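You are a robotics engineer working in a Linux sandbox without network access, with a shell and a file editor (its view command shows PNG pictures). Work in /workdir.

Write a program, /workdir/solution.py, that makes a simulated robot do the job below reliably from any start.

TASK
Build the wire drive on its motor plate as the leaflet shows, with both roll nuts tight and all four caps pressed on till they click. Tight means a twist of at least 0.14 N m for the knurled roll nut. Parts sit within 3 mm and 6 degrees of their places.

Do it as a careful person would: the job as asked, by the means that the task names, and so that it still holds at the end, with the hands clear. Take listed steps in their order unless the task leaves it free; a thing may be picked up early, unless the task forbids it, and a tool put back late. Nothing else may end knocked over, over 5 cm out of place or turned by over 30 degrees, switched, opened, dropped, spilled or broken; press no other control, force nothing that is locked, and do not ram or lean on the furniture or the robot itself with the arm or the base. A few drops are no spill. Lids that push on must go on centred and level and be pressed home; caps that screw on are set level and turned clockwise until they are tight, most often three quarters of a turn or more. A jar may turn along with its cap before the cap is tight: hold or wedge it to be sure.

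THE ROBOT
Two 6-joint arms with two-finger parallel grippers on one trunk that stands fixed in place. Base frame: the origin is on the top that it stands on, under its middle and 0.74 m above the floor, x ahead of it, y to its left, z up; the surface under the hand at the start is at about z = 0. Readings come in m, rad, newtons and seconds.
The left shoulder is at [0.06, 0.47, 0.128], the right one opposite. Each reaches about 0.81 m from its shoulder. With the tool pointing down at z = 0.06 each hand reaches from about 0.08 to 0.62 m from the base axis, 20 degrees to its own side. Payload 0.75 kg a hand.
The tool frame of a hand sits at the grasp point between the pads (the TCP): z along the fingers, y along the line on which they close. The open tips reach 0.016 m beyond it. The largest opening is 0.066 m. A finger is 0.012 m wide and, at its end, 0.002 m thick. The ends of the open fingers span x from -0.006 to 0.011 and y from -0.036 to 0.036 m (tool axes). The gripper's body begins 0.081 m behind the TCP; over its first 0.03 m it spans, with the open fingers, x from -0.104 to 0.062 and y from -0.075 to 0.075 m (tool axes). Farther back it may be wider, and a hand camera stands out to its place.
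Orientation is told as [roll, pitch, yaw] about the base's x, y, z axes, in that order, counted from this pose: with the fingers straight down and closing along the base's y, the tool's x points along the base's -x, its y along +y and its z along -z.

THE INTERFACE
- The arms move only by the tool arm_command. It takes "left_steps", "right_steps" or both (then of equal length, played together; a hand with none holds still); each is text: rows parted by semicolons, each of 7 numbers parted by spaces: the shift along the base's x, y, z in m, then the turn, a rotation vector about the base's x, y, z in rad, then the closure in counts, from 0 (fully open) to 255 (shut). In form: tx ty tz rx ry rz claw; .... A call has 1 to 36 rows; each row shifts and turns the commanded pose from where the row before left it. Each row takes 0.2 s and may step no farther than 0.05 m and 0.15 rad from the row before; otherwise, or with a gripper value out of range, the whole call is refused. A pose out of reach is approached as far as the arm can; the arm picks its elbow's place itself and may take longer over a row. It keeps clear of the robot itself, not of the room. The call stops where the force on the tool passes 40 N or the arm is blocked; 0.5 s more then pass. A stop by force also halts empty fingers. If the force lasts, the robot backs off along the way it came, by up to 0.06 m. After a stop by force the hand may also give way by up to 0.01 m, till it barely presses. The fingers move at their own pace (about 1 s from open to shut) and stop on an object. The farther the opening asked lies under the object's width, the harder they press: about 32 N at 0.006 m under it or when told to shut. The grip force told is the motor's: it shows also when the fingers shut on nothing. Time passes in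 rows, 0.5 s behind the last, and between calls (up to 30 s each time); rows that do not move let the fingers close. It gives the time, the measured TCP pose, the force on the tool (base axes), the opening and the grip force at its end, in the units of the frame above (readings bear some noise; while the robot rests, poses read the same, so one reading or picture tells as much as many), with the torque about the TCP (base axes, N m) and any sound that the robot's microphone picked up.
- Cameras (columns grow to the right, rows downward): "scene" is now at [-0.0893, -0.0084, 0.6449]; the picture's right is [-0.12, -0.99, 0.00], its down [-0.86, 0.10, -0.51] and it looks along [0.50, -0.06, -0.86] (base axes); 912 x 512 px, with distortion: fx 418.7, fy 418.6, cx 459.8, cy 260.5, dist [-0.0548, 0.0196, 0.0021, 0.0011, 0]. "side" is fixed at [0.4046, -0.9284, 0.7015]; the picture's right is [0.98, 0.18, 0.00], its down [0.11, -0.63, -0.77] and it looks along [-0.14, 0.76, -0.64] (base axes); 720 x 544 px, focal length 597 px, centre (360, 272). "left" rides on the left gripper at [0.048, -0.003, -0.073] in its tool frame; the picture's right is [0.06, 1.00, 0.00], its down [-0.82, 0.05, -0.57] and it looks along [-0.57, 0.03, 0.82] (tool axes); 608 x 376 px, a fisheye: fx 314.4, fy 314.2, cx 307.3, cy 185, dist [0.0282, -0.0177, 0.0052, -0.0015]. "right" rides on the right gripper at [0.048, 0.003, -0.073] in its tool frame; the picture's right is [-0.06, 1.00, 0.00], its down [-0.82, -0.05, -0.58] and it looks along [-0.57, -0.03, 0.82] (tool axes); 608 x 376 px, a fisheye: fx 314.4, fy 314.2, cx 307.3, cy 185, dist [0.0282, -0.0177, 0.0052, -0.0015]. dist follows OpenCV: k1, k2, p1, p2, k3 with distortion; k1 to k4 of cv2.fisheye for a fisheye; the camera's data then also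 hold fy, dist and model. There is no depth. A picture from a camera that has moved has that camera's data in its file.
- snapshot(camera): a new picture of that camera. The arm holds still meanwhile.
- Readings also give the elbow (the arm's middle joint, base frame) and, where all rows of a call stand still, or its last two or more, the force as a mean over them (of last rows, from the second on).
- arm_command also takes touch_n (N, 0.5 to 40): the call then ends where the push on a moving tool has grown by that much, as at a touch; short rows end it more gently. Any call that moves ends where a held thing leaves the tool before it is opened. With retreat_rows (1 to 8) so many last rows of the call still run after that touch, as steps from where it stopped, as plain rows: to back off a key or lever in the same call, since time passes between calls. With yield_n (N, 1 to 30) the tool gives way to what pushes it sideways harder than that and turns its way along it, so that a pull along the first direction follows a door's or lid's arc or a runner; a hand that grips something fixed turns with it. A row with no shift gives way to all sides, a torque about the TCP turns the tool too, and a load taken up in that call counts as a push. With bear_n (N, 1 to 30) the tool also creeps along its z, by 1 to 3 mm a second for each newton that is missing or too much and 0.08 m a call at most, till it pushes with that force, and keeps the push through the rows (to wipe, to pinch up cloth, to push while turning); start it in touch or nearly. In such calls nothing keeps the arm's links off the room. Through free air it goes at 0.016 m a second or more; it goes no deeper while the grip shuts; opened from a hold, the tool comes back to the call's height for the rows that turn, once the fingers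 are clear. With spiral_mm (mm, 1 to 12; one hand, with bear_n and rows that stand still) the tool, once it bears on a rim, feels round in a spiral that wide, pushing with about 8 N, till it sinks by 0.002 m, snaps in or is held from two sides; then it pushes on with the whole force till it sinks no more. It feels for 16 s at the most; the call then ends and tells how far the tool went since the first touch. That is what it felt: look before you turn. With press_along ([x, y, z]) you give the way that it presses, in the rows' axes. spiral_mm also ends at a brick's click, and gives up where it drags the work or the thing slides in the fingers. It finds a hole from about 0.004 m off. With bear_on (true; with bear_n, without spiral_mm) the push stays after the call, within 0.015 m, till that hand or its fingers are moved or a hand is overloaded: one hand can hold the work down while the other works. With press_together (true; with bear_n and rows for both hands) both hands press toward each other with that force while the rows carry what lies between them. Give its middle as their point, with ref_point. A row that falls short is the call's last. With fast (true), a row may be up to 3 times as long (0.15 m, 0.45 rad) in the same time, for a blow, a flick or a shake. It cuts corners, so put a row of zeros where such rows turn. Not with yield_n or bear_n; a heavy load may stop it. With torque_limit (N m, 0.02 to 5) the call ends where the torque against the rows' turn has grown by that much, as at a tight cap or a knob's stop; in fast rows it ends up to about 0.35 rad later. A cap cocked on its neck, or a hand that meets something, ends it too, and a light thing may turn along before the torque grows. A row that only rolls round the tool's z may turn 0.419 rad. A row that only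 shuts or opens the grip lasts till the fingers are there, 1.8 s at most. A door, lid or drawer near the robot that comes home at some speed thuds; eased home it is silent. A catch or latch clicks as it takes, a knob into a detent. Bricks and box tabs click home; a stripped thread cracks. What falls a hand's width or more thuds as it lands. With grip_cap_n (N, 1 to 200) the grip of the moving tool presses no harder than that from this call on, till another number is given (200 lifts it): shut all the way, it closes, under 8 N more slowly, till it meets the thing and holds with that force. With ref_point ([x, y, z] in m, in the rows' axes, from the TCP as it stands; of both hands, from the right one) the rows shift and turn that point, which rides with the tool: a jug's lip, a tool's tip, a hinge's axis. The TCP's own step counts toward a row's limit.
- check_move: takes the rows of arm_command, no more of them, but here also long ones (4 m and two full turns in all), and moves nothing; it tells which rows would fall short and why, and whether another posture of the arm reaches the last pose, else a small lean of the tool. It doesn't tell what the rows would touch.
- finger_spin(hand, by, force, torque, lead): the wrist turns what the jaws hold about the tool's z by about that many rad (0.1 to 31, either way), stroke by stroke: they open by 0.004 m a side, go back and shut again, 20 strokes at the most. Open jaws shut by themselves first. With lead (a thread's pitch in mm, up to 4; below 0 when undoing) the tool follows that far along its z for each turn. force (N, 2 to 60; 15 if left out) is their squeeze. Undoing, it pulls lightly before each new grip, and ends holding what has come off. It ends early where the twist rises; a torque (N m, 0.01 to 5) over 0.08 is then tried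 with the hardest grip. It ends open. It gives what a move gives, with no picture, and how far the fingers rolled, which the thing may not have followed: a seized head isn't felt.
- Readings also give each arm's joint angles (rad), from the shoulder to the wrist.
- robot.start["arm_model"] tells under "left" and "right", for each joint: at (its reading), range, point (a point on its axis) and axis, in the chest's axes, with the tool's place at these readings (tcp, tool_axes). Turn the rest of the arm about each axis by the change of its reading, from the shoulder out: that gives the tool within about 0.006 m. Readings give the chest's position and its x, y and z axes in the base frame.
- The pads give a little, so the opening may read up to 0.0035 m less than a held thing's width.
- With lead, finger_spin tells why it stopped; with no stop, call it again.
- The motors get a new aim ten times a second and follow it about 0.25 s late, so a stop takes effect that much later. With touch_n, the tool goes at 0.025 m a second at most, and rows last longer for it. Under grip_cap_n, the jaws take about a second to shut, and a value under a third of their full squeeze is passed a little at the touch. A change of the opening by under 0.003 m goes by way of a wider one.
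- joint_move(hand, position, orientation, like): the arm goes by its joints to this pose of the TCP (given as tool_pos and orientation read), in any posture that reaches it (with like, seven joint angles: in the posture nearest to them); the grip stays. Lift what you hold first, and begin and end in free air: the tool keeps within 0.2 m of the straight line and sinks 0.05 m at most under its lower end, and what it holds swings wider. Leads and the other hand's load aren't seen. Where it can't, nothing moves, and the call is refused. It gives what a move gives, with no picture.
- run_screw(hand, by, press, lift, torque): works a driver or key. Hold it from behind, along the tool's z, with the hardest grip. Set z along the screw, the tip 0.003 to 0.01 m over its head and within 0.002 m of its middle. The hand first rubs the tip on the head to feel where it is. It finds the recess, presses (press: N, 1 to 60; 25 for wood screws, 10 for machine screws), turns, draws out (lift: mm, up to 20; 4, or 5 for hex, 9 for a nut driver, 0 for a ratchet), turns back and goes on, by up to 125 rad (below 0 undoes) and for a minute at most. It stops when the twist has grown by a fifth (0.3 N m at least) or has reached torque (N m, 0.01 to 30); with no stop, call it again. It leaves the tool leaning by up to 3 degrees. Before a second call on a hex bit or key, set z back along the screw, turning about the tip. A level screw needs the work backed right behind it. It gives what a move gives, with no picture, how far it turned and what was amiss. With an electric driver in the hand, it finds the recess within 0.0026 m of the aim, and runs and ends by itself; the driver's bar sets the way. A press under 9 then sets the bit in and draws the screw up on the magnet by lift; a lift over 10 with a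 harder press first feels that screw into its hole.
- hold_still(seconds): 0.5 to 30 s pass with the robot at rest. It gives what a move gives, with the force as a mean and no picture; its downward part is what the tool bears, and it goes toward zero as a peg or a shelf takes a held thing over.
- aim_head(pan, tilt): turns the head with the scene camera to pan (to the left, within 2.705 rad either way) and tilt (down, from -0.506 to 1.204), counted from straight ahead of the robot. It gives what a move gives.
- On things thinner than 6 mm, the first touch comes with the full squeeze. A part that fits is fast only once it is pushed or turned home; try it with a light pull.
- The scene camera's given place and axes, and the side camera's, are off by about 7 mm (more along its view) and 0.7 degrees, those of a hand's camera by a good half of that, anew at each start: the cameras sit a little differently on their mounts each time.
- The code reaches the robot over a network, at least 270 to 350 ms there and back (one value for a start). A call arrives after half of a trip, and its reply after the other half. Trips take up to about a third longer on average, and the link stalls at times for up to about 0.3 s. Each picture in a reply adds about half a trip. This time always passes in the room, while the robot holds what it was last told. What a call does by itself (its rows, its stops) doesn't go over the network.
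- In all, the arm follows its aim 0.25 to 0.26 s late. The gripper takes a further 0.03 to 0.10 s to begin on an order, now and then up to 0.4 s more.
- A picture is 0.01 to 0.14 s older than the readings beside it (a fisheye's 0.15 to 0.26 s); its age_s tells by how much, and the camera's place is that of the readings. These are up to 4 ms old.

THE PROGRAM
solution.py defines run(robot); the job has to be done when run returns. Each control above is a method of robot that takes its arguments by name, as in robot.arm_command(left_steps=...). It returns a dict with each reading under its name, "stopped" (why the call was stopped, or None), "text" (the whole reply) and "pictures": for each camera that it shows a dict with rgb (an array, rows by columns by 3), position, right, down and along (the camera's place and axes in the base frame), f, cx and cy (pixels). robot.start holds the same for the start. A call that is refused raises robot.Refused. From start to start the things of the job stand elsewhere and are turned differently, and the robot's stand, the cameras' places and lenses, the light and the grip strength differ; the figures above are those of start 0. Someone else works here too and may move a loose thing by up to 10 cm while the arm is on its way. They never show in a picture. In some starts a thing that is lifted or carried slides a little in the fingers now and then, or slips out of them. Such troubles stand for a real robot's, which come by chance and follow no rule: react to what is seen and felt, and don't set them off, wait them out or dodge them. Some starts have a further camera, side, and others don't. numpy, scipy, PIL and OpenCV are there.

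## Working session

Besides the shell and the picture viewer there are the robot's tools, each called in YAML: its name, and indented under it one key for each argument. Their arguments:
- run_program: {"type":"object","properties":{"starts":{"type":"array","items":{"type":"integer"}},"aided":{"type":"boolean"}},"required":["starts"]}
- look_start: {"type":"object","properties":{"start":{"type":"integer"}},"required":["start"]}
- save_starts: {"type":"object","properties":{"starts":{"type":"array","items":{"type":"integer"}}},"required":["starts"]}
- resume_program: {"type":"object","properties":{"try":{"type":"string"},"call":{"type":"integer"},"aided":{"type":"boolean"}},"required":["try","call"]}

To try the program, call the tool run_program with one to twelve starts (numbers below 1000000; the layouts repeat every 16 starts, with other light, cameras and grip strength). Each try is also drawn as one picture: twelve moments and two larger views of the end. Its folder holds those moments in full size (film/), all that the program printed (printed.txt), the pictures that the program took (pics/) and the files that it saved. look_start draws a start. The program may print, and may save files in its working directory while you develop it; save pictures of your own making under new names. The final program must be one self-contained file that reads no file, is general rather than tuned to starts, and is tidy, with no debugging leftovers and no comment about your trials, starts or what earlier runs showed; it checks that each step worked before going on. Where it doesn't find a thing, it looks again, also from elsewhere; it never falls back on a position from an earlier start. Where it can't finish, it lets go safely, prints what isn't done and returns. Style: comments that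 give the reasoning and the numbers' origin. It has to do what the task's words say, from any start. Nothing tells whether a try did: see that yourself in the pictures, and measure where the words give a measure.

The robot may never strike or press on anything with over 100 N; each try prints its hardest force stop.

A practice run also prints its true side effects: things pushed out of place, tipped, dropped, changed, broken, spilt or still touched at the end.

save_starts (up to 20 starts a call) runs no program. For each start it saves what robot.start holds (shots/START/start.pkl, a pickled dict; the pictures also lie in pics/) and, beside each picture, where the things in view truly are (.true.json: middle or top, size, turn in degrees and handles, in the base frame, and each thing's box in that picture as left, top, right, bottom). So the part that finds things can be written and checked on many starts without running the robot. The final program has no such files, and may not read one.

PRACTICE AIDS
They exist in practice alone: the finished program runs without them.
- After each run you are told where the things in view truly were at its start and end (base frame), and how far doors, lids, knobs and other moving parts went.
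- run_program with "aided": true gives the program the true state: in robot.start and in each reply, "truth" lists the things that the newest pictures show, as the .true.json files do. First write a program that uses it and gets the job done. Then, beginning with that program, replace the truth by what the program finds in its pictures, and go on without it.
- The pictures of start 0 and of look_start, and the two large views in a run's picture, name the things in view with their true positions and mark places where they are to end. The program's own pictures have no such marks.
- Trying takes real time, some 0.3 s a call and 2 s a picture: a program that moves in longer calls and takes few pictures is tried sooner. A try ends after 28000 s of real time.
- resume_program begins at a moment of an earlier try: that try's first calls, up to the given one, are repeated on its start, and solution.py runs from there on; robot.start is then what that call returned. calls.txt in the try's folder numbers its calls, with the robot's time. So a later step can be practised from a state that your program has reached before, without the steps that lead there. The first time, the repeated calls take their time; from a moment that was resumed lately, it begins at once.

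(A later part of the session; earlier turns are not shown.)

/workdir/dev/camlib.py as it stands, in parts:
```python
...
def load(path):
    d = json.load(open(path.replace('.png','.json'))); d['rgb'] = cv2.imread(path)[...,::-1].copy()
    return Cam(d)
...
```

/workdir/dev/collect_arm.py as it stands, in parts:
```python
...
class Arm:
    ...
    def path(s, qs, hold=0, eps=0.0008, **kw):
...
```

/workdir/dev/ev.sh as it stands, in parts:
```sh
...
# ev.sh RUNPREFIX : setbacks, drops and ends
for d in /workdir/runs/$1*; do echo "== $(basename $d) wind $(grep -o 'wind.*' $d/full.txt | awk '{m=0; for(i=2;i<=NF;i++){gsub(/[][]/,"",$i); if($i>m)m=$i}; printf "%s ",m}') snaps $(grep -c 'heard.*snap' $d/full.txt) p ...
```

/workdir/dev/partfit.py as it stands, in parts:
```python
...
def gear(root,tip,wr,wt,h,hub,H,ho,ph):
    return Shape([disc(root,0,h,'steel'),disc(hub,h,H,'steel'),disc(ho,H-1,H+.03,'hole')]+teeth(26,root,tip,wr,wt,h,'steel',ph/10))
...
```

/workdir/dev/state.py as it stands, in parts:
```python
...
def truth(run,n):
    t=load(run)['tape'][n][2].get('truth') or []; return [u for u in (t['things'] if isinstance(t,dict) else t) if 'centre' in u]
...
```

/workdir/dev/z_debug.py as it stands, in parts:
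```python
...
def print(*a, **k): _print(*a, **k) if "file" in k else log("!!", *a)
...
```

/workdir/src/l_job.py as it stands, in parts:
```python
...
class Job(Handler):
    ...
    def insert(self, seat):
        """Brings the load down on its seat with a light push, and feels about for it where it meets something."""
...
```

run_program:
  starts: [64,65,66,67,68,69,70,71,72,73,74,75]
  aided: true

```text
start 64: the program ran to its end; ended at 836 s after 361 calls; force stops 0; side effects: none; picture: runs/022_start64/film.png
truly, at the start (base frame, m): motor pinion middle [0.103, 0.097, 0.012], turned -104.0 degrees; inlet guide middle [0.116, 0.222, 0.015], turned -121.0 degrees; middle guide middle [0.196, -0.221, 0.015], turned -36.0 degrees; outlet guide middle [0.118, -0.34, 0.015], turned 168.0 degrees; drive gear middle [0.555, 0.208, 0.011], turned 159.0 degrees; grooved feed roll middle [0.474, 0.191, 0.006], turned 82.0 degrees; pressure arm middle [0.413, -0.024, 0.015], turned 78.0 degrees; smooth pressure roll middle [0.422, 0.395, 0.006], turned -24.0 degrees; spring tensioner middle [0.365, 0.125, 0.011], turned -171.0 degrees; drive gear middle [0.327, -0.486, 0.011], turned 146.0 degrees; grooved feed roll middle [0.229, -0.53, 0.006], turned 15.0 degrees; pressure arm middle [0.387, -0.286, 0.015], turned 37.0 degrees; smooth pressure roll middle [0.427, -0.104, 0.006], turned -177.0 degrees; spring tensioner middle [0.238, -0.334, 0.011], turned -103.0 degrees; knurled roll nut middle [0.404, 0.313, 0.008], turned 161.0 degrees; pivot cap middle [0.274, 0.233, 0.007], turned 142.0 degrees
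truly, at the end (base frame, m): motor pinion middle [0.257, -0.087, 0.086], turned 137.0 degrees; inlet guide middle [0.116, 0.222, 0.015], turned -121.0 degrees; middle guide middle [0.196, -0.221, 0.015], turned -36.0 degrees; outlet guide middle [0.242, -0.327, 0.017], turned -118.0 degrees; drive gear middle [0.555, 0.208, 0.011], turned 159.0 degrees; grooved feed roll middle [0.474, 0.191, 0.006], turned 82.0 degrees; pressure arm middle [0.413, -0.024, 0.015], turned 78.0 degrees; smooth pressure roll middle [0.422, 0.395, 0.006], turned -24.0 degrees; spring tensioner middle [0.365, 0.125, 0.011], turned -171.0 degrees; drive gear middle [0.327, -0.486, 0.011], turned 146.0 degrees; grooved feed roll middle [0.229, -0.53, 0.006], turned 15.0 degrees; pressure arm middle [0.387, -0.286, 0.015], turned 37.0 degrees; smooth pressure roll middle [0.427, -0.104, 0.006], turned -177.0 degrees; spring tensioner middle [0.236, -0.341, 0.011], turned -108.0 degrees; knurled roll nut middle [0.404, 0.313, 0.008], turned 161.0 degrees; pivot cap middle [0.274, 0.233, 0.007], turned 142.0 degrees
t=836 real=1209 cpu=194

start 65: the program ran to its end; ended at 659 s after 328 calls; force stops 0; side effects: none; picture: runs/022_start65/film.png
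truly, at the start (base frame, m): motor pinion middle [0.467, 0.242, 0.012], turned -180.0 degrees; inlet guide middle [0.619, 0.55, 0.015], turned -148.0 degrees; middle guide middle [0.217, -0.033, 0.015], turned 5.0 degrees; outlet guide middle [0.142, -0.087, 0.015], turned 29.0 degrees; drive gear middle [0.162, 0.586, 0.011], turned 32.0 degrees; grooved feed roll middle [0.29, 0.493, 0.006], turned 59.0 degrees; pressure arm middle [0.431, 0.38, 0.015], turned 118.0 degrees; smooth pressure roll middle [0.455, 0.466, 0.006], turned -178.0 degrees; spring tensioner middle [0.329, 0.381, 0.011], turned -102.0 degrees; drive gear middle [0.373, -0.328, 0.011], turned -97.0 degrees; grooved feed roll middle [0.099, -0.181, 0.006], turned -5.0 degrees; pressure arm middle [0.456, -0.071, 0.015], turned -63.0 degrees; smooth pressure roll middle [0.473, -0.244, 0.006], turned -35.0 degrees; spring tensioner middle [0.282, -0.03, 0.011], turned -126.0 degrees; knurled roll nut middle [0.576, 0.443, 0.008], turned -34.0 degrees; pivot cap middle [0.288, 0.321, 0.007], turned 173.0 degrees
truly, at the end (base frame, m): motor pinion middle [0.291, 0.15, 0.084], turned 0.0 degrees; inlet guide middle [0.619, 0.55, 0.015], turned -148.0 degrees; middle guide middle [0.217, -0.033, 0.015], turned 5.0 degrees; outlet guide middle [0.142, -0.087, 0.015], turned 29.0 degrees; drive gear middle [0.162, 0.586, 0.011], turned 32.0 degrees; grooved feed roll middle [0.29, 0.493, 0.006], turned 59.0 degrees; pressure arm middle [0.432, 0.38, 0.015], turned 119.0 degrees; smooth pressure roll middle [0.455, 0.466, 0.006], turned -178.0 degrees; spring tensioner middle [0.462, 0.315, 0.011], turned -79.0 degrees; drive gear middle [0.282, 0.072, 0.081], turned -95.0 degrees; grooved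 feed roll middle [0.099, -0.181, 0.006], turned -5.0 degrees; pressure arm middle [0.456, -0.071, 0.015], turned -63.0 degrees; smooth pressure roll middle [0.473, -0.244, 0.006], turned -35.0 degrees; spring tensioner middle [0.282, -0.03, 0.011], turned -126.0 degrees; knurled roll nut middle [0.576, 0.443, 0.008], turned -34.0 degrees; pivot cap middle [0.288, 0.321, 0.007], turned 173.0 degrees
t=659 real=1006 cpu=144

start 66: the program ran to its end; ended at 603 s after 343 calls; force stops 0; side effects: none; picture: runs/022_start66/film.png
truly, at the start (base frame, m): motor pinion middle [0.246, 0.396, 0.012], turned -132.0 degrees; inlet guide middle [0.339, 0.257, 0.015], turned -153.0 degrees; middle guide middle [0.375, -0.113, 0.015], turned 90.0 degrees; outlet guide middle [0.2, -0.16, 0.015], turned -125.0 degrees; drive gear middle [0.15, 0.366, 0.011], turned 83.0 degrees; grooved feed roll middle [0.446, 0.137, 0.006], turned -14.0 degrees; pressure arm middle [0.444, 0.28, 0.015], turned 30.0 degrees; smooth pressure roll middle [0.133, 0.26, 0.006], turned -177.0 degrees; spring tensioner middle [0.522, 0.395, 0.011], turned 32.0 degrees; drive gear middle [0.18, 0.091, 0.011], turned -57.0 degrees; grooved feed roll middle [0.335, -0.29, 0.006], turned -150.0 degrees; pressure arm middle [0.342, -0.2, 0.015], turned 92.0 degrees; smooth pressure roll middle [0.25, -0.379, 0.006], turned -6.0 degrees; spring tensioner middle [0.435, -0.489, 0.011], turned -127.0 degrees; knurled roll nut middle [0.314, 0.572, 0.008], turned -101.0 degrees; pivot cap middle [0.471, 0.46, 0.007], turned 74.0 degrees
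truly, at the end (base frame, m): motor pinion middle [0.291, 0.05, 0.084], turned -179.0 degrees; inlet guide middle [0.4, 0.008, 0.076], turned 32.0 degrees; middle guide middle [0.375, -0.113, 0.015], turned 90.0 degrees; outlet guide middle [0.2, -0.16, 0.015], turned -125.0 degrees; drive gear middle [0.321, 0.137, 0.09], turned 25.0 degrees; grooved feed roll middle [0.446, 0.137, 0.006], turned -14.0 degrees; pressure arm middle [0.444, 0.28, 0.015], turned 30.0 degrees; smooth pressure roll middle [0.133, 0.26, 0.006], turned -177.0 degrees; spring tensioner middle [0.522, 0.395, 0.011], turned 32.0 degrees; drive gear middle [0.305, 0.01, 0.083], turned -40.0 degrees; grooved feed roll middle [0.335, -0.29, 0.006], turned -150.0 degrees; pressure arm middle [0.344, 0.056, 0.091], turned 84.0 degrees; smooth pressure roll middle [0.25, -0.379, 0.006], turned -6.0 degrees; spring tensioner middle [0.435, -0.489, 0.011], turned -127.0 degrees; knurled roll nut middle [0.314, 0.572, 0.008], turned -101.0 degrees; pivot cap middle [0.471, 0.46, 0.007], turned 74.0 degrees
t=603 real=954 cpu=129

start 67: the program ran to its end; ended at 693 s after 391 calls; force stops 0; side effects: none; picture: runs/022_start67/film.png
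truly, at the start (base frame, m): motor pinion middle [0.129, 0.27, 0.012], turned 59.0 degrees; inlet guide middle [0.272, 0.199, 0.015], turned 85.0 degrees; middle guide middle [0.516, -0.351, 0.015], turned 158.0 degrees; outlet guide middle [0.304, -0.331, 0.015], turned 40.0 degrees; drive gear middle [0.351, 0.158, 0.011], turned -48.0 degrees; grooved feed roll middle [0.48, 0.481, 0.006], turned 61.0 degrees; pressure arm middle [0.406, 0.268, 0.015], turned 94.0 degrees; smooth pressure roll middle [0.182, 0.378, 0.006], turned 75.0 degrees; spring tensioner middle [0.319, 0.443, 0.011], turned 0.0 degrees; drive gear middle [0.402, -0.112, 0.011], turned -37.0 degrees; grooved feed roll middle [0.139, -0.045, 0.006], turned 46.0 degrees; pressure arm middle [0.434, -0.27, 0.015], turned -30.0 degrees; smooth pressure roll middle [0.417, 0.039, 0.006], turned 121.0 degrees; spring tensioner middle [0.13, -0.306, 0.011], turned 174.0 degrees; knurled roll nut middle [0.216, 0.252, 0.008], turned 29.0 degrees; pivot cap middle [0.444, 0.387, 0.007], turned -63.0 degrees
truly, at the end (base frame, m): motor pinion middle [0.241, 0.0, 0.084], turned 0.0 degrees; inlet guide middle [0.272, 0.199, 0.015], turned 85.0 degrees; middle guide middle [0.249, -0.081, 0.085], turned -117.0 degrees; outlet guide middle [0.304, -0.331, 0.015], turned 40.0 degrees; drive gear middle [0.255, 0.04, 0.083], turned -19.0 degrees; grooved feed roll middle [0.48, 0.481, 0.006], turned 61.0 degrees; pressure arm middle [0.406, 0.268, 0.015], turned 94.0 degrees; smooth pressure roll middle [0.182, 0.378, 0.006], turned 75.0 degrees; spring tensioner middle [0.319, 0.443, 0.011], turned 0.0 degrees; drive gear middle [0.255, -0.04, 0.083], turned -135.0 degrees; grooved feed roll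 middle [0.223, 0.088, 0.076], turned 31.0 degrees; pressure arm middle [0.434, -0.27, 0.015], turned -30.0 degrees; smooth pressure roll middle [0.417, 0.039, 0.006], turned 121.0 degrees; spring tensioner middle [0.13, -0.306, 0.011], turned 174.0 degrees; knurled roll nut middle [0.216, 0.252, 0.008], turned 29.0 degrees; pivot cap middle [0.444, 0.387, 0.007], turned -63.0 degrees
t=692 real=1009 cpu=142

start 68: the program ran to its end; ended at 768 s after 456 calls; force stops 0; side effects: none; picture: runs/022_start68/film.png
truly, at the start (base frame, m): motor pinion middle [0.272, 0.421, 0.012], turned -21.0 degrees; inlet guide middle [0.203, 0.369, 0.015], turned -160.0 degrees; middle guide middle [0.384, -0.4, 0.015], turned -158.0 degrees; outlet guide middle [0.286, -0.516, 0.015], turned 173.0 degrees; drive gear middle [0.345, 0.216, 0.011], turned -131.0 degrees; grooved feed roll middle [0.131, 0.239, 0.006], turned 2.0 degrees; pressure arm middle [0.511, 0.246, 0.015], turned 6.0 degrees; smooth pressure roll middle [0.087, 0.054, 0.006], turned 72.0 degrees; spring tensioner middle [0.555, 0.338, 0.011], turned 164.0 degrees; drive gear middle [0.463, -0.012, 0.011], turned 153.0 degrees; grooved feed roll middle [0.189, -0.107, 0.006], turned 11.0 degrees; pressure arm middle [0.185, -0.361, 0.015], turned 111.0 degrees; smooth pressure roll middle [0.457, -0.219, 0.006], turned -19.0 degrees; spring tensioner middle [0.236, -0.235, 0.011], turned 44.0 degrees; knurled roll nut middle [0.453, 0.094, 0.008], turned -33.0 degrees; pivot cap middle [0.337, 0.313, 0.007], turned 171.0 degrees
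truly, at the end (base frame, m): motor pinion middle [0.291, -0.05, 0.084], turned -90.0 degrees; inlet guide middle [0.203, 0.369, 0.015], turned -160.0 degrees; middle guide middle [0.384, -0.4, 0.015], turned -158.0 degrees; outlet guide middle [0.286, -0.516, 0.015], turned 173.0 degrees; drive gear middle [0.305, -0.01, 0.083], turned -101.0 degrees; grooved feed roll middle [0.351, -0.069, 0.081], turned -67.0 degrees; pressure arm middle [0.273, 0.224, 0.012], turned -55.0 degrees; smooth pressure roll middle [0.087, 0.054, 0.006], turned 72.0 degrees; spring tensioner middle [0.555, 0.338, 0.011], turned 164.0 degrees; drive gear middle [0.305, -0.09, 0.083], turned -52.0 degrees; grooved feed roll middle [0.305, -0.09, 0.088], turned -16.0 degrees; pressure arm middle [0.185, -0.361, 0.015], turned 111.0 degrees; smooth pressure roll middle [0.318, -0.045, 0.091], turned -103.0 degrees; spring tensioner middle [0.236, -0.235, 0.011], turned 44.0 degrees; knurled roll nut middle [0.453, 0.094, 0.008], turned -33.0 degrees; pivot cap middle [0.337, 0.313, 0.007], turned 171.0 degrees
t=768 real=1139 cpu=152

start 69: the program ran to its end; ended at 919 s after 585 calls; force stops 0; side effects: none; picture: runs/022_start69/film.png
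truly, at the start (base frame, m): motor pinion middle [0.364, 0.237, 0.012], turned 153.0 degrees; inlet guide middle [0.142, 0.192, 0.015], turned 76.0 degrees; middle guide middle [0.283, -0.455, 0.015], turned 89.0 degrees; outlet guide middle [-0.021, -0.306, 0.015], turned -48.0 degrees; drive gear middle [0.076, 0.118, 0.011], turned 173.0 degrees; grooved feed roll middle [0.215, 0.099, 0.006], turned 131.0 degrees; pressure arm middle [0.32, -0.105, 0.015], turned -93.0 degrees; smooth pressure roll middle [0.392, 0.164, 0.006], turned 137.0 degrees; spring tensioner middle [0.291, 0.327, 0.011], turned 152.0 degrees; drive gear middle [0.208, -0.392, 0.011], turned -157.0 degrees; grooved feed roll middle [-0.05, -0.202, 0.006], turned -40.0 degrees; pressure arm middle [0.319, -0.25, 0.015], turned 86.0 degrees; smooth pressure roll middle [0.435, -0.423, 0.006], turned -157.0 degrees; spring tensioner middle [0.181, -0.632, 0.011], turned -13.0 degrees; knurled roll nut middle [0.33, 0.08, 0.008], turned -11.0 degrees; pivot cap middle [0.189, 0.231, 0.007], turned -39.0 degrees
truly, at the end (base frame, m): motor pinion middle [0.141, -0.15, 0.084], turned 90.0 degrees; inlet guide middle [0.142, 0.192, 0.015], turned 76.0 degrees; middle guide middle [0.283, -0.455, 0.015], turned 89.0 degrees; outlet guide middle [0.148, -0.064, 0.078], turned 165.0 degrees; drive gear middle [0.155, -0.11, 0.083], turned 149.0 degrees; grooved feed roll middle [0.155, -0.11, 0.088], turned -158.0 degrees; pressure arm middle [0.32, -0.105, 0.015], turned -93.0 degrees; smooth pressure roll middle [0.392, 0.164, 0.006], turned 137.0 degrees; spring tensioner middle [0.291, 0.327, 0.011], turned 152.0 degrees; drive gear middle [0.155, -0.19, 0.083], turned -107.0 degrees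; grooved feed roll middle [0.156, -0.189, 0.088], turned -87.0 degrees; pressure arm middle [0.319, -0.25, 0.015], turned 86.0 degrees; smooth pressure roll middle [0.435, -0.423, 0.006], turned -157.0 degrees; spring tensioner middle [0.181, -0.632, 0.011], turned -13.0 degrees; knurled roll nut middle [0.191, -0.172, 0.084], turned -120.0 degrees; pivot cap middle [0.189, 0.231, 0.007], turned -39.0 degrees
t=919 real=1338 cpu=168

start 70: the program ran to its end; ended at 1551 s after 957 calls; force stops 0; side effects: none; picture: runs/022_start70/film.png
truly, at the start (base frame, m): motor pinion middle [0.381, 0.213, 0.012], turned 53.0 degrees; inlet guide middle [0.579, 0.295, 0.015], turned -165.0 degrees; middle guide middle [0.524, -0.428, 0.015], turned -29.0 degrees; outlet guide middle [0.21, -0.526, 0.015], turned -23.0 degrees; drive gear middle [0.399, 0.102, 0.011], turned -78.0 degrees; grooved feed roll middle [0.201, -0.008, 0.006], turned 109.0 degrees; pressure arm middle [0.078, 0.121, 0.015], turned 25.0 degrees; smooth pressure roll middle [0.275, 0.257, 0.006], turned -11.0 degrees; spring tensioner middle [0.463, 0.186, 0.011], turned 165.0 degrees; drive gear middle [0.184, -0.175, 0.011], turned 1.0 degrees; grooved feed roll middle [0.307, -0.51, 0.006], turned -136.0 degrees; pressure arm middle [0.323, -0.353, 0.015], turned 149.0 degrees; smooth pressure roll middle [0.446, -0.215, 0.006], turned -61.0 degrees; spring tensioner middle [0.427, -0.492, 0.011], turned 102.0 degrees; knurled roll nut middle [0.234, 0.161, 0.008], turned 91.0 degrees; pivot cap middle [0.471, -0.092, 0.007], turned -31.0 degrees
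truly, at the end (base frame, m): motor pinion middle [0.291, -0.15, 0.084], turned -90.0 degrees; inlet guide middle [0.488, 0.359, 0.015], turned 180.0 degrees; middle guide middle [0.373, -0.085, 0.012], turned 166.0 degrees; outlet guide middle [0.351, -0.236, 0.079], turned 44.0 degrees; drive gear middle [0.305, -0.11, 0.083], turned -128.0 degrees; grooved feed roll middle [0.305, -0.11, 0.088], turned 115.0 degrees; pressure arm middle [0.078, 0.121, 0.015], turned 25.0 degrees; smooth pressure roll middle [0.275, 0.257, 0.006], turned -11.0 degrees; spring tensioner middle [0.463, 0.186, 0.011], turned 165.0 degrees; drive gear middle [0.305, -0.19, 0.083], turned -24.0 degrees; grooved feed roll middle [0.305, -0.19, 0.088], turned -61.0 degrees; pressure arm middle [0.323, -0.353, 0.015], turned 149.0 degrees; smooth pressure roll middle [0.446, -0.215, 0.006], turned -61.0 degrees; spring tensioner middle [0.427, -0.492, 0.011], turned 102.0 degrees; knurled roll nut middle [0.305, -0.11, 0.102], turned 175.0 degrees; pivot cap middle [0.471, -0.092, 0.007], turned -31.0 degrees
t=1551 real=1879 cpu=200

start 71: the program ran to its end; ended at 1947 s after 1170 calls; force stops 0; side effects: none; picture: runs/022_start71/film.png
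truly, at the start (base frame, m): motor pinion middle [0.424, 0.003, 0.012], turned -142.0 degrees; inlet guide middle [0.077, 0.227, 0.015], turned -156.0 degrees; middle guide middle [0.31, -0.481, 0.015], turned -132.0 degrees; outlet guide middle [0.52, -0.488, 0.015], turned -43.0 degrees; drive gear middle [0.242, 0.105, 0.011], turned 60.0 degrees; grooved feed roll middle [0.233, 0.324, 0.006], turned -163.0 degrees; pressure arm middle [0.433, 0.162, 0.015], turned -146.0 degrees; smooth pressure roll middle [0.358, 0.27, 0.006], turned 108.0 degrees; spring tensioner middle [0.402, 0.407, 0.011], turned 29.0 degrees; drive gear middle [0.143, -0.171, 0.011], turned -169.0 degrees; grooved feed roll middle [0.416, -0.096, 0.006], turned 130.0 degrees; pressure arm middle [0.221, -0.526, 0.015], turned 53.0 degrees; smooth pressure roll middle [0.257, -0.369, 0.006], turned -169.0 degrees; spring tensioner middle [0.344, -0.375, 0.011], turned 77.0 degrees; knurled roll nut middle [0.466, 0.275, 0.008], turned -143.0 degrees; pivot cap middle [0.2, 0.224, 0.007], turned 85.0 degrees
truly, at the end (base frame, m): motor pinion middle [0.241, -0.1, 0.084], turned -177.0 degrees; inlet guide middle [0.275, -0.018, 0.085], turned -91.0 degrees; middle guide middle [0.275, -0.1, 0.085], turned 90.0 degrees; outlet guide middle [0.275, -0.182, 0.085], turned 90.0 degrees; drive gear middle [0.255, -0.06, 0.083], turned 65.0 degrees; grooved feed roll middle [0.255, -0.061, 0.088], turned -177.0 degrees; pressure arm middle [0.433, 0.162, 0.015], turned -146.0 degrees; smooth pressure roll middle [0.358, 0.27, 0.006], turned 108.0 degrees; spring tensioner middle [0.402, 0.407, 0.011], turned 29.0 degrees; drive gear middle [0.255, -0.14, 0.083], turned 166.0 degrees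; grooved feed roll middle [0.255, -0.141, 0.088], turned -122.0 degrees; pressure arm middle [0.286, 0.094, 0.028], turned -10.0 degrees; smooth pressure roll middle [0.264, -0.113, 0.111], turned -76.0 degrees; spring tensioner middle [0.344, -0.375, 0.011], turned 77.0 degrees; knurled roll nut middle [0.255, -0.06, 0.102], turned -123.0 degrees; pivot cap middle [0.2, 0.224, 0.007], turned 85.0 degrees
t=1946 real=2221 cpu=249

start 72: the program ran to its end; ended at 1786 s after 1115 calls; force stops 0; side effects: none; picture: runs/022_start72/film.png
truly, at the start (base frame, m): motor pinion middle [0.54, 0.227, 0.012], turned 83.0 degrees; inlet guide middle [0.302, 0.369, 0.015], turned -116.0 degrees; middle guide middle [0.469, -0.337, 0.015], turned -8.0 degrees; outlet guide middle [0.123, -0.312, 0.015], turned 70.0 degrees; drive gear middle [0.231, 0.129, 0.011], turned -89.0 degrees; grooved feed roll middle [0.305, 0.128, 0.006], turned 65.0 degrees; pressure arm middle [0.457, 0.127, 0.015], turned -84.0 degrees; smooth pressure roll middle [0.478, 0.363, 0.006], turned 138.0 degrees; spring tensioner middle [0.356, 0.236, 0.011], turned 103.0 degrees; drive gear middle [0.205, -0.32, 0.011], turned -144.0 degrees; grooved feed roll middle [0.287, -0.222, 0.006], turned 14.0 degrees; pressure arm middle [0.557, -0.389, 0.015], turned -122.0 degrees; smooth pressure roll middle [0.473, -0.421, 0.006], turned -7.0 degrees; spring tensioner middle [0.436, -0.564, 0.011], turned -10.0 degrees; knurled roll nut middle [0.28, 0.281, 0.008], turned 6.0 degrees; pivot cap middle [0.476, 0.199, 0.007], turned -30.0 degrees
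truly, at the end (base frame, m): motor pinion middle [0.291, -0.05, 0.084], turned 90.0 degrees; inlet guide middle [0.325, 0.032, 0.085], turned -90.0 degrees; middle guide middle [0.325, -0.05, 0.085], turned 90.0 degrees; outlet guide middle [0.325, -0.132, 0.085], turned 90.0 degrees; drive gear middle [0.305, -0.01, 0.083], turned -86.0 degrees; grooved feed roll middle [0.305, -0.01, 0.088], turned 94.0 degrees; pressure arm middle [0.364, 0.0, 0.087], turned -90.0 degrees; smooth pressure roll middle [0.278, 0.025, 0.082], turned 156.0 degrees; spring tensioner middle [0.353, 0.241, 0.011], turned 60.0 degrees; drive gear middle [0.305, -0.09, 0.083], turned -120.0 degrees; grooved feed roll middle [0.306, -0.09, 0.088], turned -1.0 degrees; pressure arm middle [0.365, -0.1, 0.087], turned -90.0 degrees; smooth pressure roll middle [0.473, -0.421, 0.006], turned -7.0 degrees; spring tensioner middle [0.436, -0.564, 0.011], turned -10.0 degrees; knurled roll nut middle [0.305, -0.01, 0.102], turned 93.0 degrees; pivot cap middle [0.474, 0.173, 0.007], turned 126.0 degrees
t=1786 real=2029 cpu=217

start 73: the program ran to its end; ended at 2718 s after 1512 calls; force stops 1, the hardest at 40 N; side effects: none; picture: runs/022_start73/film.png
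truly, at the start (base frame, m): motor pinion middle [0.08, 0.121, 0.012], turned -144.0 degrees; inlet guide middle [0.186, 0.185, 0.015], turned 137.0 degrees; middle guide middle [0.389, -0.481, 0.015], turned -84.0 degrees; outlet guide middle [0.467, -0.434, 0.015], turned -69.0 degrees; drive gear middle [0.204, 0.259, 0.011], turned -116.0 degrees; grooved feed roll middle [0.37, 0.044, 0.006], turned -167.0 degrees; pressure arm middle [0.566, 0.17, 0.015], turned -80.0 degrees; smooth pressure roll middle [0.455, 0.094, 0.006], turned -97.0 degrees; spring tensioner middle [0.457, 0.295, 0.011], turned -117.0 degrees; drive gear middle [0.462, -0.093, 0.011], turned -81.0 degrees; grooved feed roll middle [0.464, -0.535, 0.006], turned -172.0 degrees; pressure arm middle [0.166, -0.282, 0.015], turned 97.0 degrees; smooth pressure roll middle [0.32, -0.338, 0.006], turned -139.0 degrees; spring tensioner middle [0.396, -0.359, 0.011], turned -173.0 degrees; knurled roll nut middle [0.252, -0.012, 0.008], turned -130.0 degrees; pivot cap middle [0.348, 0.206, 0.007], turned 130.0 degrees
truly, at the end (base frame, m): motor pinion middle [0.291, -0.15, 0.084], turned -176.0 degrees; inlet guide middle [0.325, -0.068, 0.085], turned -90.0 degrees; middle guide middle [0.325, -0.15, 0.085], turned 90.0 degrees; outlet guide middle [0.325, -0.232, 0.085], turned 90.0 degrees; drive gear middle [0.305, -0.11, 0.083], turned -145.0 degrees; grooved feed roll middle [0.305, -0.11, 0.088], turned 140.0 degrees; pressure arm middle [0.365, -0.099, 0.087], turned -90.0 degrees; smooth pressure roll middle [0.295, -0.068, 0.082], turned -51.0 degrees; spring tensioner middle [0.457, 0.295, 0.011], turned -117.0 degrees; drive gear middle [0.305, -0.19, 0.083], turned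 127.0 degrees; grooved feed roll middle [0.306, -0.19, 0.088], turned -101.0 degrees; pressure arm middle [0.365, -0.201, 0.087], turned -89.0 degrees; smooth pressure roll middle [0.32, -0.338, 0.006], turned -139.0 degrees; spring tensioner middle [0.335, -0.12, 0.102], turned -118.0 degrees; knurled roll nut middle [0.305, -0.11, 0.102], turned -71.0 degrees; pivot cap middle [0.385, -0.13, 0.101], turned 86.0 degrees
t=2718 real=2733 cpu=388

start 74: the program ran to its end; ended at 2374 s after 1422 calls; force stops 0; side effects: none; picture: runs/022_start74/film.png
truly, at the start (base frame, m): motor pinion middle [0.32, 0.283, 0.012], turned -104.0 degrees; inlet guide middle [0.27, 0.076, 0.015], turned -149.0 degrees; middle guide middle [0.354, -0.47, 0.015], turned -91.0 degrees; outlet guide middle [0.559, -0.377, 0.015], turned -15.0 degrees; drive gear middle [0.356, 0.141, 0.011], turned 169.0 degrees; grooved feed roll middle [0.178, 0.251, 0.006], turned 45.0 degrees; pressure arm middle [0.408, 0.257, 0.015], turned 161.0 degrees; smooth pressure roll middle [0.197, 0.064, 0.006], turned 86.0 degrees; spring tensioner middle [0.243, 0.406, 0.011], turned 93.0 degrees; drive gear middle [0.431, -0.398, 0.011], turned 94.0 degrees; grooved feed roll middle [0.313, -0.308, 0.006], turned -130.0 degrees; pressure arm middle [0.239, -0.565, 0.015], turned -103.0 degrees; smooth pressure roll middle [0.31, -0.432, 0.006], turned 92.0 degrees; spring tensioner middle [0.345, -0.538, 0.011], turned 133.0 degrees; knurled roll nut middle [0.415, -0.012, 0.008], turned 131.0 degrees; pivot cap middle [0.254, 0.336, 0.007], turned 68.0 degrees
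truly, at the end (base frame, m): motor pinion middle [0.241, -0.1, 0.084], turned -180.0 degrees; inlet guide middle [0.275, -0.019, 0.085], turned -90.0 degrees; middle guide middle [0.275, -0.1, 0.085], turned -90.0 degrees; outlet guide middle [0.275, -0.182, 0.085], turned 90.0 degrees; drive gear middle [0.255, -0.06, 0.083], turned 149.0 degrees; grooved feed roll middle [0.255, -0.061, 0.088], turned 64.0 degrees; pressure arm middle [0.315, -0.049, 0.087], turned -91.0 degrees; smooth pressure roll middle [0.294, -0.06, 0.088], turned -5.0 degrees; spring tensioner middle [0.291, -0.033, 0.094], turned 74.0 degrees; drive gear middle [0.255, -0.14, 0.083], turned 170.0 degrees; grooved feed roll middle [0.256, -0.14, 0.088], turned -157.0 degrees; pressure arm middle [0.315, -0.151, 0.087], turned -90.0 degrees; smooth pressure roll middle [0.294, -0.14, 0.088], turned 59.0 degrees; spring tensioner middle [0.345, -0.538, 0.011], turned 133.0 degrees; knurled roll nut middle [0.255, -0.06, 0.102], turned 129.0 degrees; pivot cap middle [0.335, -0.08, 0.101], turned 39.0 degrees
t=2374 real=2439 cpu=282

start 75: the program ran to its end; ended at 1248 s after 700 calls; force stops 0; side effects: none; picture: runs/022_start75/film.png
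truly, at the start (base frame, m): motor pinion middle [0.52, 0.223, 0.012], turned 132.0 degrees; inlet guide middle [0.325, 0.345, 0.015], turned -20.0 degrees; middle guide middle [0.412, -0.299, 0.015], turned -10.0 degrees; outlet guide middle [0.23, -0.414, 0.015], turned 147.0 degrees; drive gear middle [0.177, 0.305, 0.011], turned -4.0 degrees; grooved feed roll middle [0.404, 0.33, 0.006], turned 107.0 degrees; pressure arm middle [0.416, 0.246, 0.015], turned -94.0 degrees; smooth pressure roll middle [0.481, -0.187, 0.006], turned -68.0 degrees; spring tensioner middle [0.457, 0.13, 0.011], turned -166.0 degrees; drive gear middle [0.448, -0.375, 0.011], turned 86.0 degrees; grooved feed roll middle [0.097, -0.29, 0.006], turned 23.0 degrees; pressure arm middle [0.19, -0.038, 0.015], turned 101.0 degrees; smooth pressure roll middle [0.279, -0.284, 0.006], turned -114.0 degrees; spring tensioner middle [0.571, -0.521, 0.011], turned 12.0 degrees; knurled roll nut middle [0.291, 0.258, 0.008], turned 72.0 degrees; pivot cap middle [0.355, 0.143, 0.007], turned -13.0 degrees
truly, at the end (base frame, m): motor pinion middle [0.291, -0.05, 0.084], turned 179.0 degrees; inlet guide middle [0.325, 0.345, 0.015], turned -20.0 degrees; middle guide middle [0.412, -0.299, 0.015], turned -10.0 degrees; outlet guide middle [0.23, -0.414, 0.015], turned 147.0 degrees; drive gear middle [0.305, -0.01, 0.083], turned -17.0 degrees; grooved feed roll middle [0.306, -0.01, 0.088], turned 108.0 degrees; pressure arm middle [0.489, -0.03, 0.015], turned -89.0 degrees; smooth pressure roll middle [0.481, -0.187, 0.006], turned -68.0 degrees; spring tensioner middle [0.458, 0.13, 0.011], turned -167.0 degrees; drive gear middle [0.305, -0.09, 0.083], turned 128.0 degrees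; grooved feed roll middle [0.305, -0.09, 0.088], turned 12.0 degrees; pressure arm middle [0.19, -0.038, 0.015], turned 101.0 degrees; smooth pressure roll middle [0.279, -0.284, 0.006], turned -114.0 degrees; spring tensioner middle [0.571, -0.521, 0.011], turned 12.0 degrees; knurled roll nut middle [0.318, -0.054, 0.087], turned -71.0 degrees; pivot cap middle [0.377, 0.012, 0.077], turned 105.0 degrees
t=1248 real=1560 cpu=188
```

```bash
cd /workdir; cat dev/ev.sh; for d in runs/022_*; do echo "== ${d##*start}: $(grep -E '!!|SCATTER|scatter failed' $d/full.txt | grep -vE "borne|Not fitted|dev stop" | sed -E 's/!! Setback: (the )?//; s/\[ ?-?0\..*//; s/the commanded.*//; s/arm stopped: stopped//' | tr '\n' ';')"; done
```

```text
#!/bin/bash
# ev.sh RUNPREFIX : setbacks, drops and ends
for d in /workdir/runs/$1*; do echo "== $(basename $d) wind $(grep -o 'wind.*' $d/full.txt | awk '{m=0; for(i=2;i<=NF;i++){gsub(/[][]/,"",$i); if($i>m)m=$i}; printf "%s ",m}') snaps $(grep -c 'heard.*snap' $d/full.txt) pops $(grep -c 'heard.*pop' $d/full.txt)"; grep -E '!!|DROP|## .*TILT|Error' $d/full.txt | sed -E 's/ real=.*//; s/!! (Setback: )?//; s/the (left|right) arm stopped: stopped in row . \(\w+ hand\)://; s/; the commanded.*//; s/: both nuts.*//; s/  +/ /g; s/ cost.*//' | cut -c1-${2:-80} | tr '\n' ';'; echo; done
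== 64: [189] motor pinion lies otherwise than it seemed;[210] SCATTER 0 motor pinion ;[267] SCATTER 4 outlet guide ;[323] SCATTER 11 roll cap ;
== 65: [114] motor pinion lies otherwise than it seemed;[117] motor pinion lies otherwise than it seemed;[177] SCATTER 1 drive gear ;[235] SCATTER 3 roll nut ;[290] SCATTER 12 spring tensioner ;
== 66: [191] SCATTER 1 drive gear ;[246] SCATTER 6 inlet guide ;[303] SCATTER 7 yellow pressure arm ;
== 67: [227] SCATTER 2 feed roll ;[275] pivot cap is not between the fingers;[297] SCATTER 9 pivot cap ;[353] SCATTER 5 middle guide ;
== 68: [191] drive gear is not between the fingers;[302] SCATTER 2 feed roll ;[359] SCATTER 10 pressure roll ;[416] SCATTER 8 orange pressure arm ;
== 69: [289] feed roll has tipped in the fingers;[355] feed roll has tipped in the fingers;[437] SCATTER 3 roll nut ;[492] SCATTER 4 outlet guide ;[547] SCATTER 9 pivot cap ;
== 70: [766] SCATTER 4 outlet guide ;[822] SCATTER 5 middle guide ;[879] no drop pose;[910] no drop pose;[941] no drop pose;[941] scatter failed 3 attempts in a row went wrong;
== 71: [120] there is less room around the motor pinion than it seemed;[263] feed roll has tipped in the fingers;[320] feed roll has tipped in the fingers;[373] feed roll has tipped in the fingers;[483] roll nut is not between the fingers;[1020] SCATTER 7 yellow pressure arm ;[1076] SCATTER 10 pressure roll ;[1132] SCATTER 11 roll cap ;
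== 72: [123] left  in row 9 (left hand): the held thing left the tool; ;[885] no drop pose;[921] SCATTER 9 pivot cap ;[980] SCATTER 10 pressure roll ;[1035] no drop pose;[1066] no drop pose;[1097] no drop pose;[1097] scatter failed 3 attempts in a row went wrong;
== 73: [344] feed roll is not between the fingers;[635] right  (right hand): the force on the tool passed its limit at 40 N (the readings are from after the stop); ;[1027] left  in row 12 (left hand): the held thing left the tool; ;[1360] SCATTER 10 pressure roll ;[1418] SCATTER 11 roll cap ;[1474] SCATTER 12 spring tensioner ;
== 74: [247] feed roll is not between the fingers;[560] roll nut has tipped in the fingers;[1148] SCATTER 11 roll cap ;[1325] SCATTER 11 roll cap ;[1382] SCATTER 12 spring tensioner ;
== 75: [102] motor pinion lies otherwise than it seemed;[518] SCATTER 3 roll nut ;[574] left  in row 9 (left hand): the held thing left the tool; ;[601] SCATTER 8 orange pressure arm ;[660] SCATTER 9 pivot cap ;
```

```bash
cd /workdir && cat dev/lg.sh; bash dev/lg.sh 022_start73 540 700 "see plate|see held" 130 | head -70
```

```text
#!/bin/bash
# lg.sh RUN from to [exclude-regex]
awk -F'[][]' -v a=$2 -v b=$3 '$2>=a && $2<=b' /workdir/runs/$1/full.txt | grep -v -E "${4:-see plate}|every row" | sed 's/; the commanded pose is now the measured one//; s/  */ /g' | cut -c1-${5:-190}
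[540] shut [0.4 0.5 6.2] 5.5 0.02 25.3 roll -2.483 lag 2 
[557] stroke [-0.2 -0.7 5.4] -2.3 0.04 25.2 roll 2.348 lag 7 (17, array([0.1, 1. ]), array([0.06, 0.2 ]))
[564] see seated roll nut 0.72 66 [ 0. -0.4 0.6 0.8 1.4 0. ]
[567] shut [0.2 0.2 4.8] 5.9 0.01 25.6 roll -2.483 lag -2 
[578] resists [-0.9 -0.5 4. ] 0.9 0.15 25.4 roll 0.573 lag 24 (11, array([0.12, 0.3 ]), array([0.2, 0.9]))
[585] see seated roll nut 0.75 66 [ 0. -0.3 0.2 1.3 2.4 -0. ]
[588] shut [ 0.2 -0.3 4.3] 5.4 -0.02 25.3 roll -2.504 lag 3 
[599] wind [0. 0.16 0.18 0.26 0.3 0.24 0.3 0.34 0.33 0.29 0.33 0.38]
[599] !! The roll nut has borne a twist of 0.38 N m.
[603] checkpoint 6
[603] ## roll nut [ 0.251 -0.012] right cost 2.5 lean 0 final t=1141 real=1496 cpu=194
[606] see roll nut 0.84 68 [ 0.2 -0.2 -0.3 -0.9 -0.6 -0. ]
[612] see roll nut 0.79 58 [-0.2 0.1 0. -1.7 -0.2 0.1]
[614] at grip [ 0.7 -0.8 0.2]
[615] gripped 25.1 off [ 1.3 0.4 2. -0.5 2. 0.3] [2.6 6.4 6. ]
[616] moved in hand 2 [-0.4 0. -0. -0. 0. 0. ]
[621] moved in hand 20 [ 0. 0. -2.1 -0. 2.3 0. ]
[625] over [ 0.47 -0.95 -0.02] learnt [ 0. -0. -0.] bias [0. 0. 0.]
[628] over [-0.89 -0.16 -0.06] learnt [-0.1 -0. 0. ] bias [-0.4 0.8 0. ]
[631] over [ 0.66 -0.02 -0.28] learnt [-0. 0. -0.1] bias [0.1 0.9 0.1]
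[634] over [-0.13 0.71 0.24] learnt [-0.1 0. -0. ] bias [-0.2 0.9 0.2]
[635] ~ joint_move stopped (right hand): the force on the tool passed its limit at 40 N (the readings are from after the stop)
[635] !! Setback: the right arm stopped: stopped (right hand): the force on the tool passed its limit at 40 N (the readings are fr
[648] lower [4.2 1. 0.6] [-1.5 1.8 16.6]
[652] ## roll nut [ 0.125 -0.119] right cost 1.3 lean 0 final t=1209 real=1602 cpu=202
[655] see roll nut 0.88 68 [ 0. -0.1 0.4 -0.6 -0. -0. ]
[661] see roll nut 0.80 66 [ 0. 0.4 0.3 -0.1 0.1 0.1]
[663] at grip [-0.3 -0.6 0.2]
[664] gripped 26.1 off [ 1.5 -0.1 1.3 0. 4.8 -0.6] [-1.1 -1.9 6.1]
[665] moved in hand 11 [-0.8 0. -0. -0. 0. 0. ]
[674] over [-0.1 -0.33 0.14] learnt [-0. 0.1 -0. ] bias [0. 0. 0.]
[677] over [ 0.75 0.18 -0.16] learnt [ 0. 0. -0.1] bias [ 0.1 0.4 -0.1]
[680] over [-0.07 -0.05 -0.15] learnt [-0. -0.1 -0. ] bias [-0.3 0.3 -0.1]
[683] lower [11.6 7.9 5.9 6.1] [ 0.1 2.5 15.8]
[700] stroke [-1.2 0.2 7.5] 9.1 -0.01 25.6 roll 2.331 lag 9 (17, array([0.12, 1.8 ]), array([0.04, 1.2 ]))
```

```bash
cd /workdir && cat > tmp/t1.py <<'EOF'
import sys; sys.path.insert(0,'/workdir/dev')
from state import *
T=load('022_start73')['tape']
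for n in list(range(629,639))+list(range(678,685)):
    name,kw,r=T[n]
    if name=='snapshot': print(n,[ (u['centre'],u['foot_top_z'],u['tilt']) for u in truth('022_start73',n) if 'nut' in u['name']]); continue
    print(n,name[0],np.round(np.array(kw.get('position',[0,0,0]))*1000,1),np.array(r['right_tool_pos'])*1000,r['right_wrist_force'],r['right_joint angles'],r['t'])
EOF
python3 tmp/t1.py
```

```text
629 j [ 305.3 -105.7  140.3] [ 304.  -109.3  132.6] [-5.4, -8.1, -5.0] [0.986, 0.311, 0.0, 1.473, -0.024, 1.389, -2.501] 1179.2
630 j [ 305.7 -108.3  129.9] [ 305.4 -108.9  127.5] [0.8, 1.6, 5.1] [0.976, 0.312, 0.0, 1.487, -0.005, 1.365, -2.515] 1180.3
631 [([0.304, -0.111, 0.112], [0.104, 0.12], 1)]
632 j [ 304.7 -106.1  151.5] [ 303.  -109.   132.9] [1.3, 1.8, -6.3] [0.988, 0.312, 0.0, 1.47, -0.023, 1.393, -2.499] 1182.7
633 j [ 305.4 -108.3  130.1] [ 304.8 -108.4  128.4] [0.8, 1.3, 4.6] [0.977, 0.312, 0.0, 1.484, -0.005, 1.367, -2.513] 1183.8
634 [([0.304, -0.11, 0.112], [0.104, 0.12], 1)]
635 j [ 305.4 -108.3  126.1] [ 305.6 -108.7  124.5] [-1.1, -2.1, -1.6] [0.974, 0.314, 0.0, 1.496, -0.002, 1.353, -2.515] 1186.5
636 j [ 306.8 -107.8  133.7] [ 305.6 -108.7  124.6] [1.6, 2.1, -0.3] [0.974, 0.314, 0.0, 1.496, -0.002, 1.353, -2.515] 1187.6
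637 a [0 0 0] [ 305.6 -108.7  124.6] [2.0, 2.2, -1.0] [0.974, 0.314, 0.0, 1.496, -0.002, 1.353, -2.515] 1188.7
638 a [0 0 0] [ 305.3 -109.7  143.5] [2.7, 1.7, -6.2] [0.974, 0.302, 0.0, 1.447, -0.002, 1.419, -2.508] 1190.0
678 j [ 304.  -106.7  149.8] [ 302.5 -109.8  131.5] [0.6, 1.2, -6.6] [0.998, 0.283, 0.0, 1.518, -0.047, 1.335, -2.484] 1246.3
679 j [ 304.6 -109.1  128.5] [ 303.8 -109.3  127. ] [0.7, 1.0, 4.0] [0.991, 0.286, 0.0, 1.529, -0.033, 1.314, -2.496] 1247.5
680 [([0.304, -0.111, 0.112], [0.105, 0.12], 0)]
681 j [ 304.6 -109.1  124.5] [ 303.7 -109.2  122.7] [1.7, 3.2, 4.1] [0.991, 0.288, 0.0, 1.539, -0.033, 1.3, -2.496] 1249.9
682 j [ 304.6 -109.1  120.5] [ 303.7 -108.8  121. ] [2.9, 5.1, 13.5] [0.991, 0.29, 0.0, 1.543, -0.031, 1.295, -2.496] 1251.2
683 j [ 304.6 -109.1  117.7] [ 303.7 -108.8  121. ] [0.1, 2.5, 15.8] [0.991, 0.288, 0.0, 1.545, -0.031, 1.292, -2.496] 1252.3
684 a [0 0 0] [ 303.6 -108.5  121.1] [1.5, 1.1, 3.0] [0.993, 0.288, 0.0, 1.545, -0.035, 1.29, -2.356] 1253.6
```

```bash
cd /workdir && cat > dev/t_roll.py <<'EOF'
"feed roll insertions: last line-up error -> height at which it stopped"
import sys,glob,re,numpy as np
num=lambda s:[float(x) for x in re.findall(r'-?\d+\.?\d*',s)]
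rows=[]
for d in [d for p in sys.argv[1:] for d in sorted(glob.glob('/workdir/runs/%s_*'%p))]:
    on=False; out=[]; gear=[]; over=None; k=0
    for l in open(d+'/full.txt'):
        if 'seated drive gear' in l: gear.append(num(l.split('[')[2])[:2])
        if '##' in l:
            on='feed roll' in l and 'final' in l
            if on: out.append('|')
        if 'checkpoint 4' in l: out.append('#')
        if not on: continue
        if ' over ' in l: over=num(l.split('[')[2]); k+=1
        if 'moved in hand' in l and abs(num(l.split('[')[2])[4])>1: out.append('tip%.0f'%num(l.split('[')[2])[4])
        if ' lower ' in l and over is not None:
            h=num(l.split('[')[2])[-1]; out.append('%d(%.1f,%.1f)%s'%(k,over[0],over[1],'X' if h>9.5 else 'ok' if h<6 else '%.0f'%h)); rows.append((*over[:2],h)); over=None; k=0
        if '!!' in l: over=None; k=0
    print(d[14:].replace('_start',':'),gear,*out)
R=np.array(rows); e=np.hypot(R[:,0],R[:,1])
for a,b in ((0,.2),(.2,.3),(.3,.5),(.5,.8),(.8,9)): m=(e>=a)&(e<b); print(a,b,m.sum(),np.mean(R[m,2]<9.5).round(2))
EOF
python3 dev/t_roll.py 018 022
```

```text
018:1 [[-0.1, -0.2], [0.4, 0.1]] | 2(0.2,0.0)ok # | 1(0.0,-0.3)ok
018:16 [[0.1, 0.0], [-0.0, -0.3]] | 2(-0.1,-0.0)X tip7 | 3(-0.0,0.1)X 4(0.2,-0.3)ok # | 2(-0.1,0.0)X
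018:2 [[-0.1, -0.2], [0.0, 0.1]] | 2(-0.1,-0.1)6 # | 2(-0.2,-0.0)ok
018:21 [[0.1, 0.0], [-0.1, 0.0]] | 2(0.0,0.1)ok # | 4(0.4,-0.3)X 4(0.5,-0.5)ok
018:22 [[0.2, -0.1], [-0.0, -0.4]] | 3(-0.2,-0.1)ok # | | 3(0.0,0.1)9 tip13 | 3(-0.2,-0.1)9 tip13 | 1(-0.0,-0.3)ok
018:23 [[-0.1, 0.2], [-0.2, -0.3]] | 3(-0.1,0.2)X # | 4(0.6,0.3)X tip4 4(0.2,-0.2)ok
018:24 [[0.0, 0.0], [-0.2, -0.4]] | 3(-0.1,0.1)ok # | 3(0.3,-0.0)ok
018:27 [[-0.3, 0.1], [0.1, -0.4]] | 4(-0.1,0.1)X 1(0.2,-0.1)ok # | 3(0.3,0.0)ok
018:29 [[-0.1, 0.1], [0.1, -0.4]] | 2(0.2,0.1)ok # | 3(0.1,0.1)ok
018:3 [[-0.1, 0.2], [-0.2, 0.0]] | 3(-0.2,-0.1)ok # | 4(0.1,-0.5)ok
018:31 [[-0.0, 0.2], [-0.1, -0.2]] | 2(-0.1,-0.1)X 4(0.2,0.5)X 4(-0.3,-0.2)ok # | 3(0.2,0.1)X tip4 1(0.3,-0.1)X 1(0.0,0.1)X 2(-0.1,-0.2)X tip1 | 3(0.1,-0.2)X 4(0.1,0.2)ok
018:4 [[-0.2, 0.0], [-0.1, -0.2]] | | 2(-0.0,0.1)ok # | 4(0.5,0.0)X 1(0.1,-0.3)ok
022:64 []
022:65 []
022:66 [[-0.2, -0.1]]
022:67 [[-0.2, -0.1], [-0.4, -0.3]]
022:68 [[0.3, -0.2], [-0.3, 0.1]] | 4(0.6,0.4)X 1(-0.0,0.0)ok #
022:69 [[0.1, 0.2], [-0.2, 0.1]] | 4(-0.2,-0.3)ok # | | 4(-0.5,-0.1)X tip11 | 4(0.0,-0.1)ok
022:70 [[-0.1, 0.3], [0.1, -0.6]] | 2(0.0,0.3)ok # | 2(-0.1,0.3)X 2(0.2,0.1)X 2(-0.0,-0.1)X 4(0.3,-0.4)ok
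022:71 [[0.1, 0.1], [-0.3, -0.2]] | | 2(0.2,-0.1)X tip6 | 1(0.2,-0.1)X tip7 | 2(-0.2,-0.0)X # | 4(-0.2,0.3)ok
022:72 [[0.1, -0.0], [0.0, -0.3]] | 3(-0.3,0.1)ok # | 2(0.0,0.1)ok
022:73 [[-0.2, -0.2], [-0.0, 0.1]] | 1(-0.2,-0.0)ok # | | 4(0.0,0.1)6
022:74 [[0.0, 0.0], [-0.0, -0.4]] | | 1(-0.1,0.1)ok # | 4(-0.0,-0.2)X 4(0.2,0.6)X 4(0.5,-0.1)X 2(-0.1,0.1)ok
022:75 [[-0.2, -0.1], [0.2, -0.3]] | 2(-0.1,0.1)X 4(0.2,-0.0)ok # | 3(0.2,0.1)ok
0 0.2 23 0.57
0.2 0.3 27 0.67
0.3 0.5 7 0.71
0.5 0.8 8 0.25
0.8 9 0 nan
numpy/_core/fromnumeric.py:3860: RuntimeWarning: Mean of empty slice.
  return _methods._mean(a, axis=axis, dtype=dtype,
numpy/_core/_methods.py:144: RuntimeWarning: invalid value encountered in scalar divide
  ret = ret.dtype.type(ret / rcount)
```

```bash
cd /workdir && cat > tmp/t2.py <<'EOF'
import sys,glob,re,numpy as np
num=lambda s:[float(x) for x in re.findall(r'-?\d+\.?\d*',s)]
rows=[];G=[]
for d in [d for p in ('015','017','018','022') for d in sorted(glob.glob('/workdir/runs/%s_*'%p))]:
    on=False; gear=[]; over=None; k=0; w=0
    for l in open(d+'/full.txt'):
        if 'seated drive gear' in l: gear.append(num(l.split('[')[2])[:2])
        if '##' in l: on='feed roll' in l and 'final' in l
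        if 'checkpoint 4' in l: w=1;k=0; G.append(np.ravel(gear[-2:]))
        if not on: continue
        if ' over ' in l: over=num(l.split('[')[2])
        if ' lower ' in l and over is not None:
            h=num(l.split('[')[2])[-1]; rows.append((*over[:2],*gear[-2+w],h,w,k)); over=None; k+=1
        if '!!' in l: over=None
R=np.array(rows); G=np.array(G); print('gears',G.mean(0).round(2),G.std(0).round(2)); ok=R[:,4]<9.5
for w in (0,1):
    m=R[:,5]==w; print(w,'ok',R[m&ok,:2].mean(0).round(2),(m&ok).sum(),'fail',R[m&~ok,:2].mean(0).round(2),(m&~ok).sum())
for first in (1,0):
  for g in (0,.5,1):
    e=np.linalg.norm(R[:,:2]-g*R[:,2:4],axis=1); s=(R[:,6]==0)==first
    print(first,g,[(int(m.sum()),float(np.mean(ok[m]).round(2))) for a,b in ((0,.2),(.2,.3),(.3,.45),(.45,9)) for m in [(e>=a)&(e<b)&s]])
EOF
python3 tmp/t2.py 2>/dev/null
```

```text
gears [-0.01  0.01 -0.02 -0.21] [0.14 0.16 0.16 0.21]
0 ok [-0.02 -0.04] 33 fail [0.04 0.13] 16
1 ok [-0.02  0.04] 46 fail [ 0.11 -0.13] 35
1 0 [(26, 0.73), (27, 0.67), (6, 1.0), (10, 0.4)]
1 0.5 [(26, 0.58), (16, 0.88), (15, 0.8), (12, 0.5)]
1 1 [(19, 0.63), (9, 0.56), (20, 0.8), (21, 0.67)]
0 0 [(16, 0.38), (18, 0.67), (7, 0.86), (20, 0.4)]
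0 0.5 [(11, 0.45), (15, 0.47), (12, 0.75), (23, 0.48)]
0 1 [(8, 0.5), (7, 0.43), (13, 0.54), (33, 0.55)]
```

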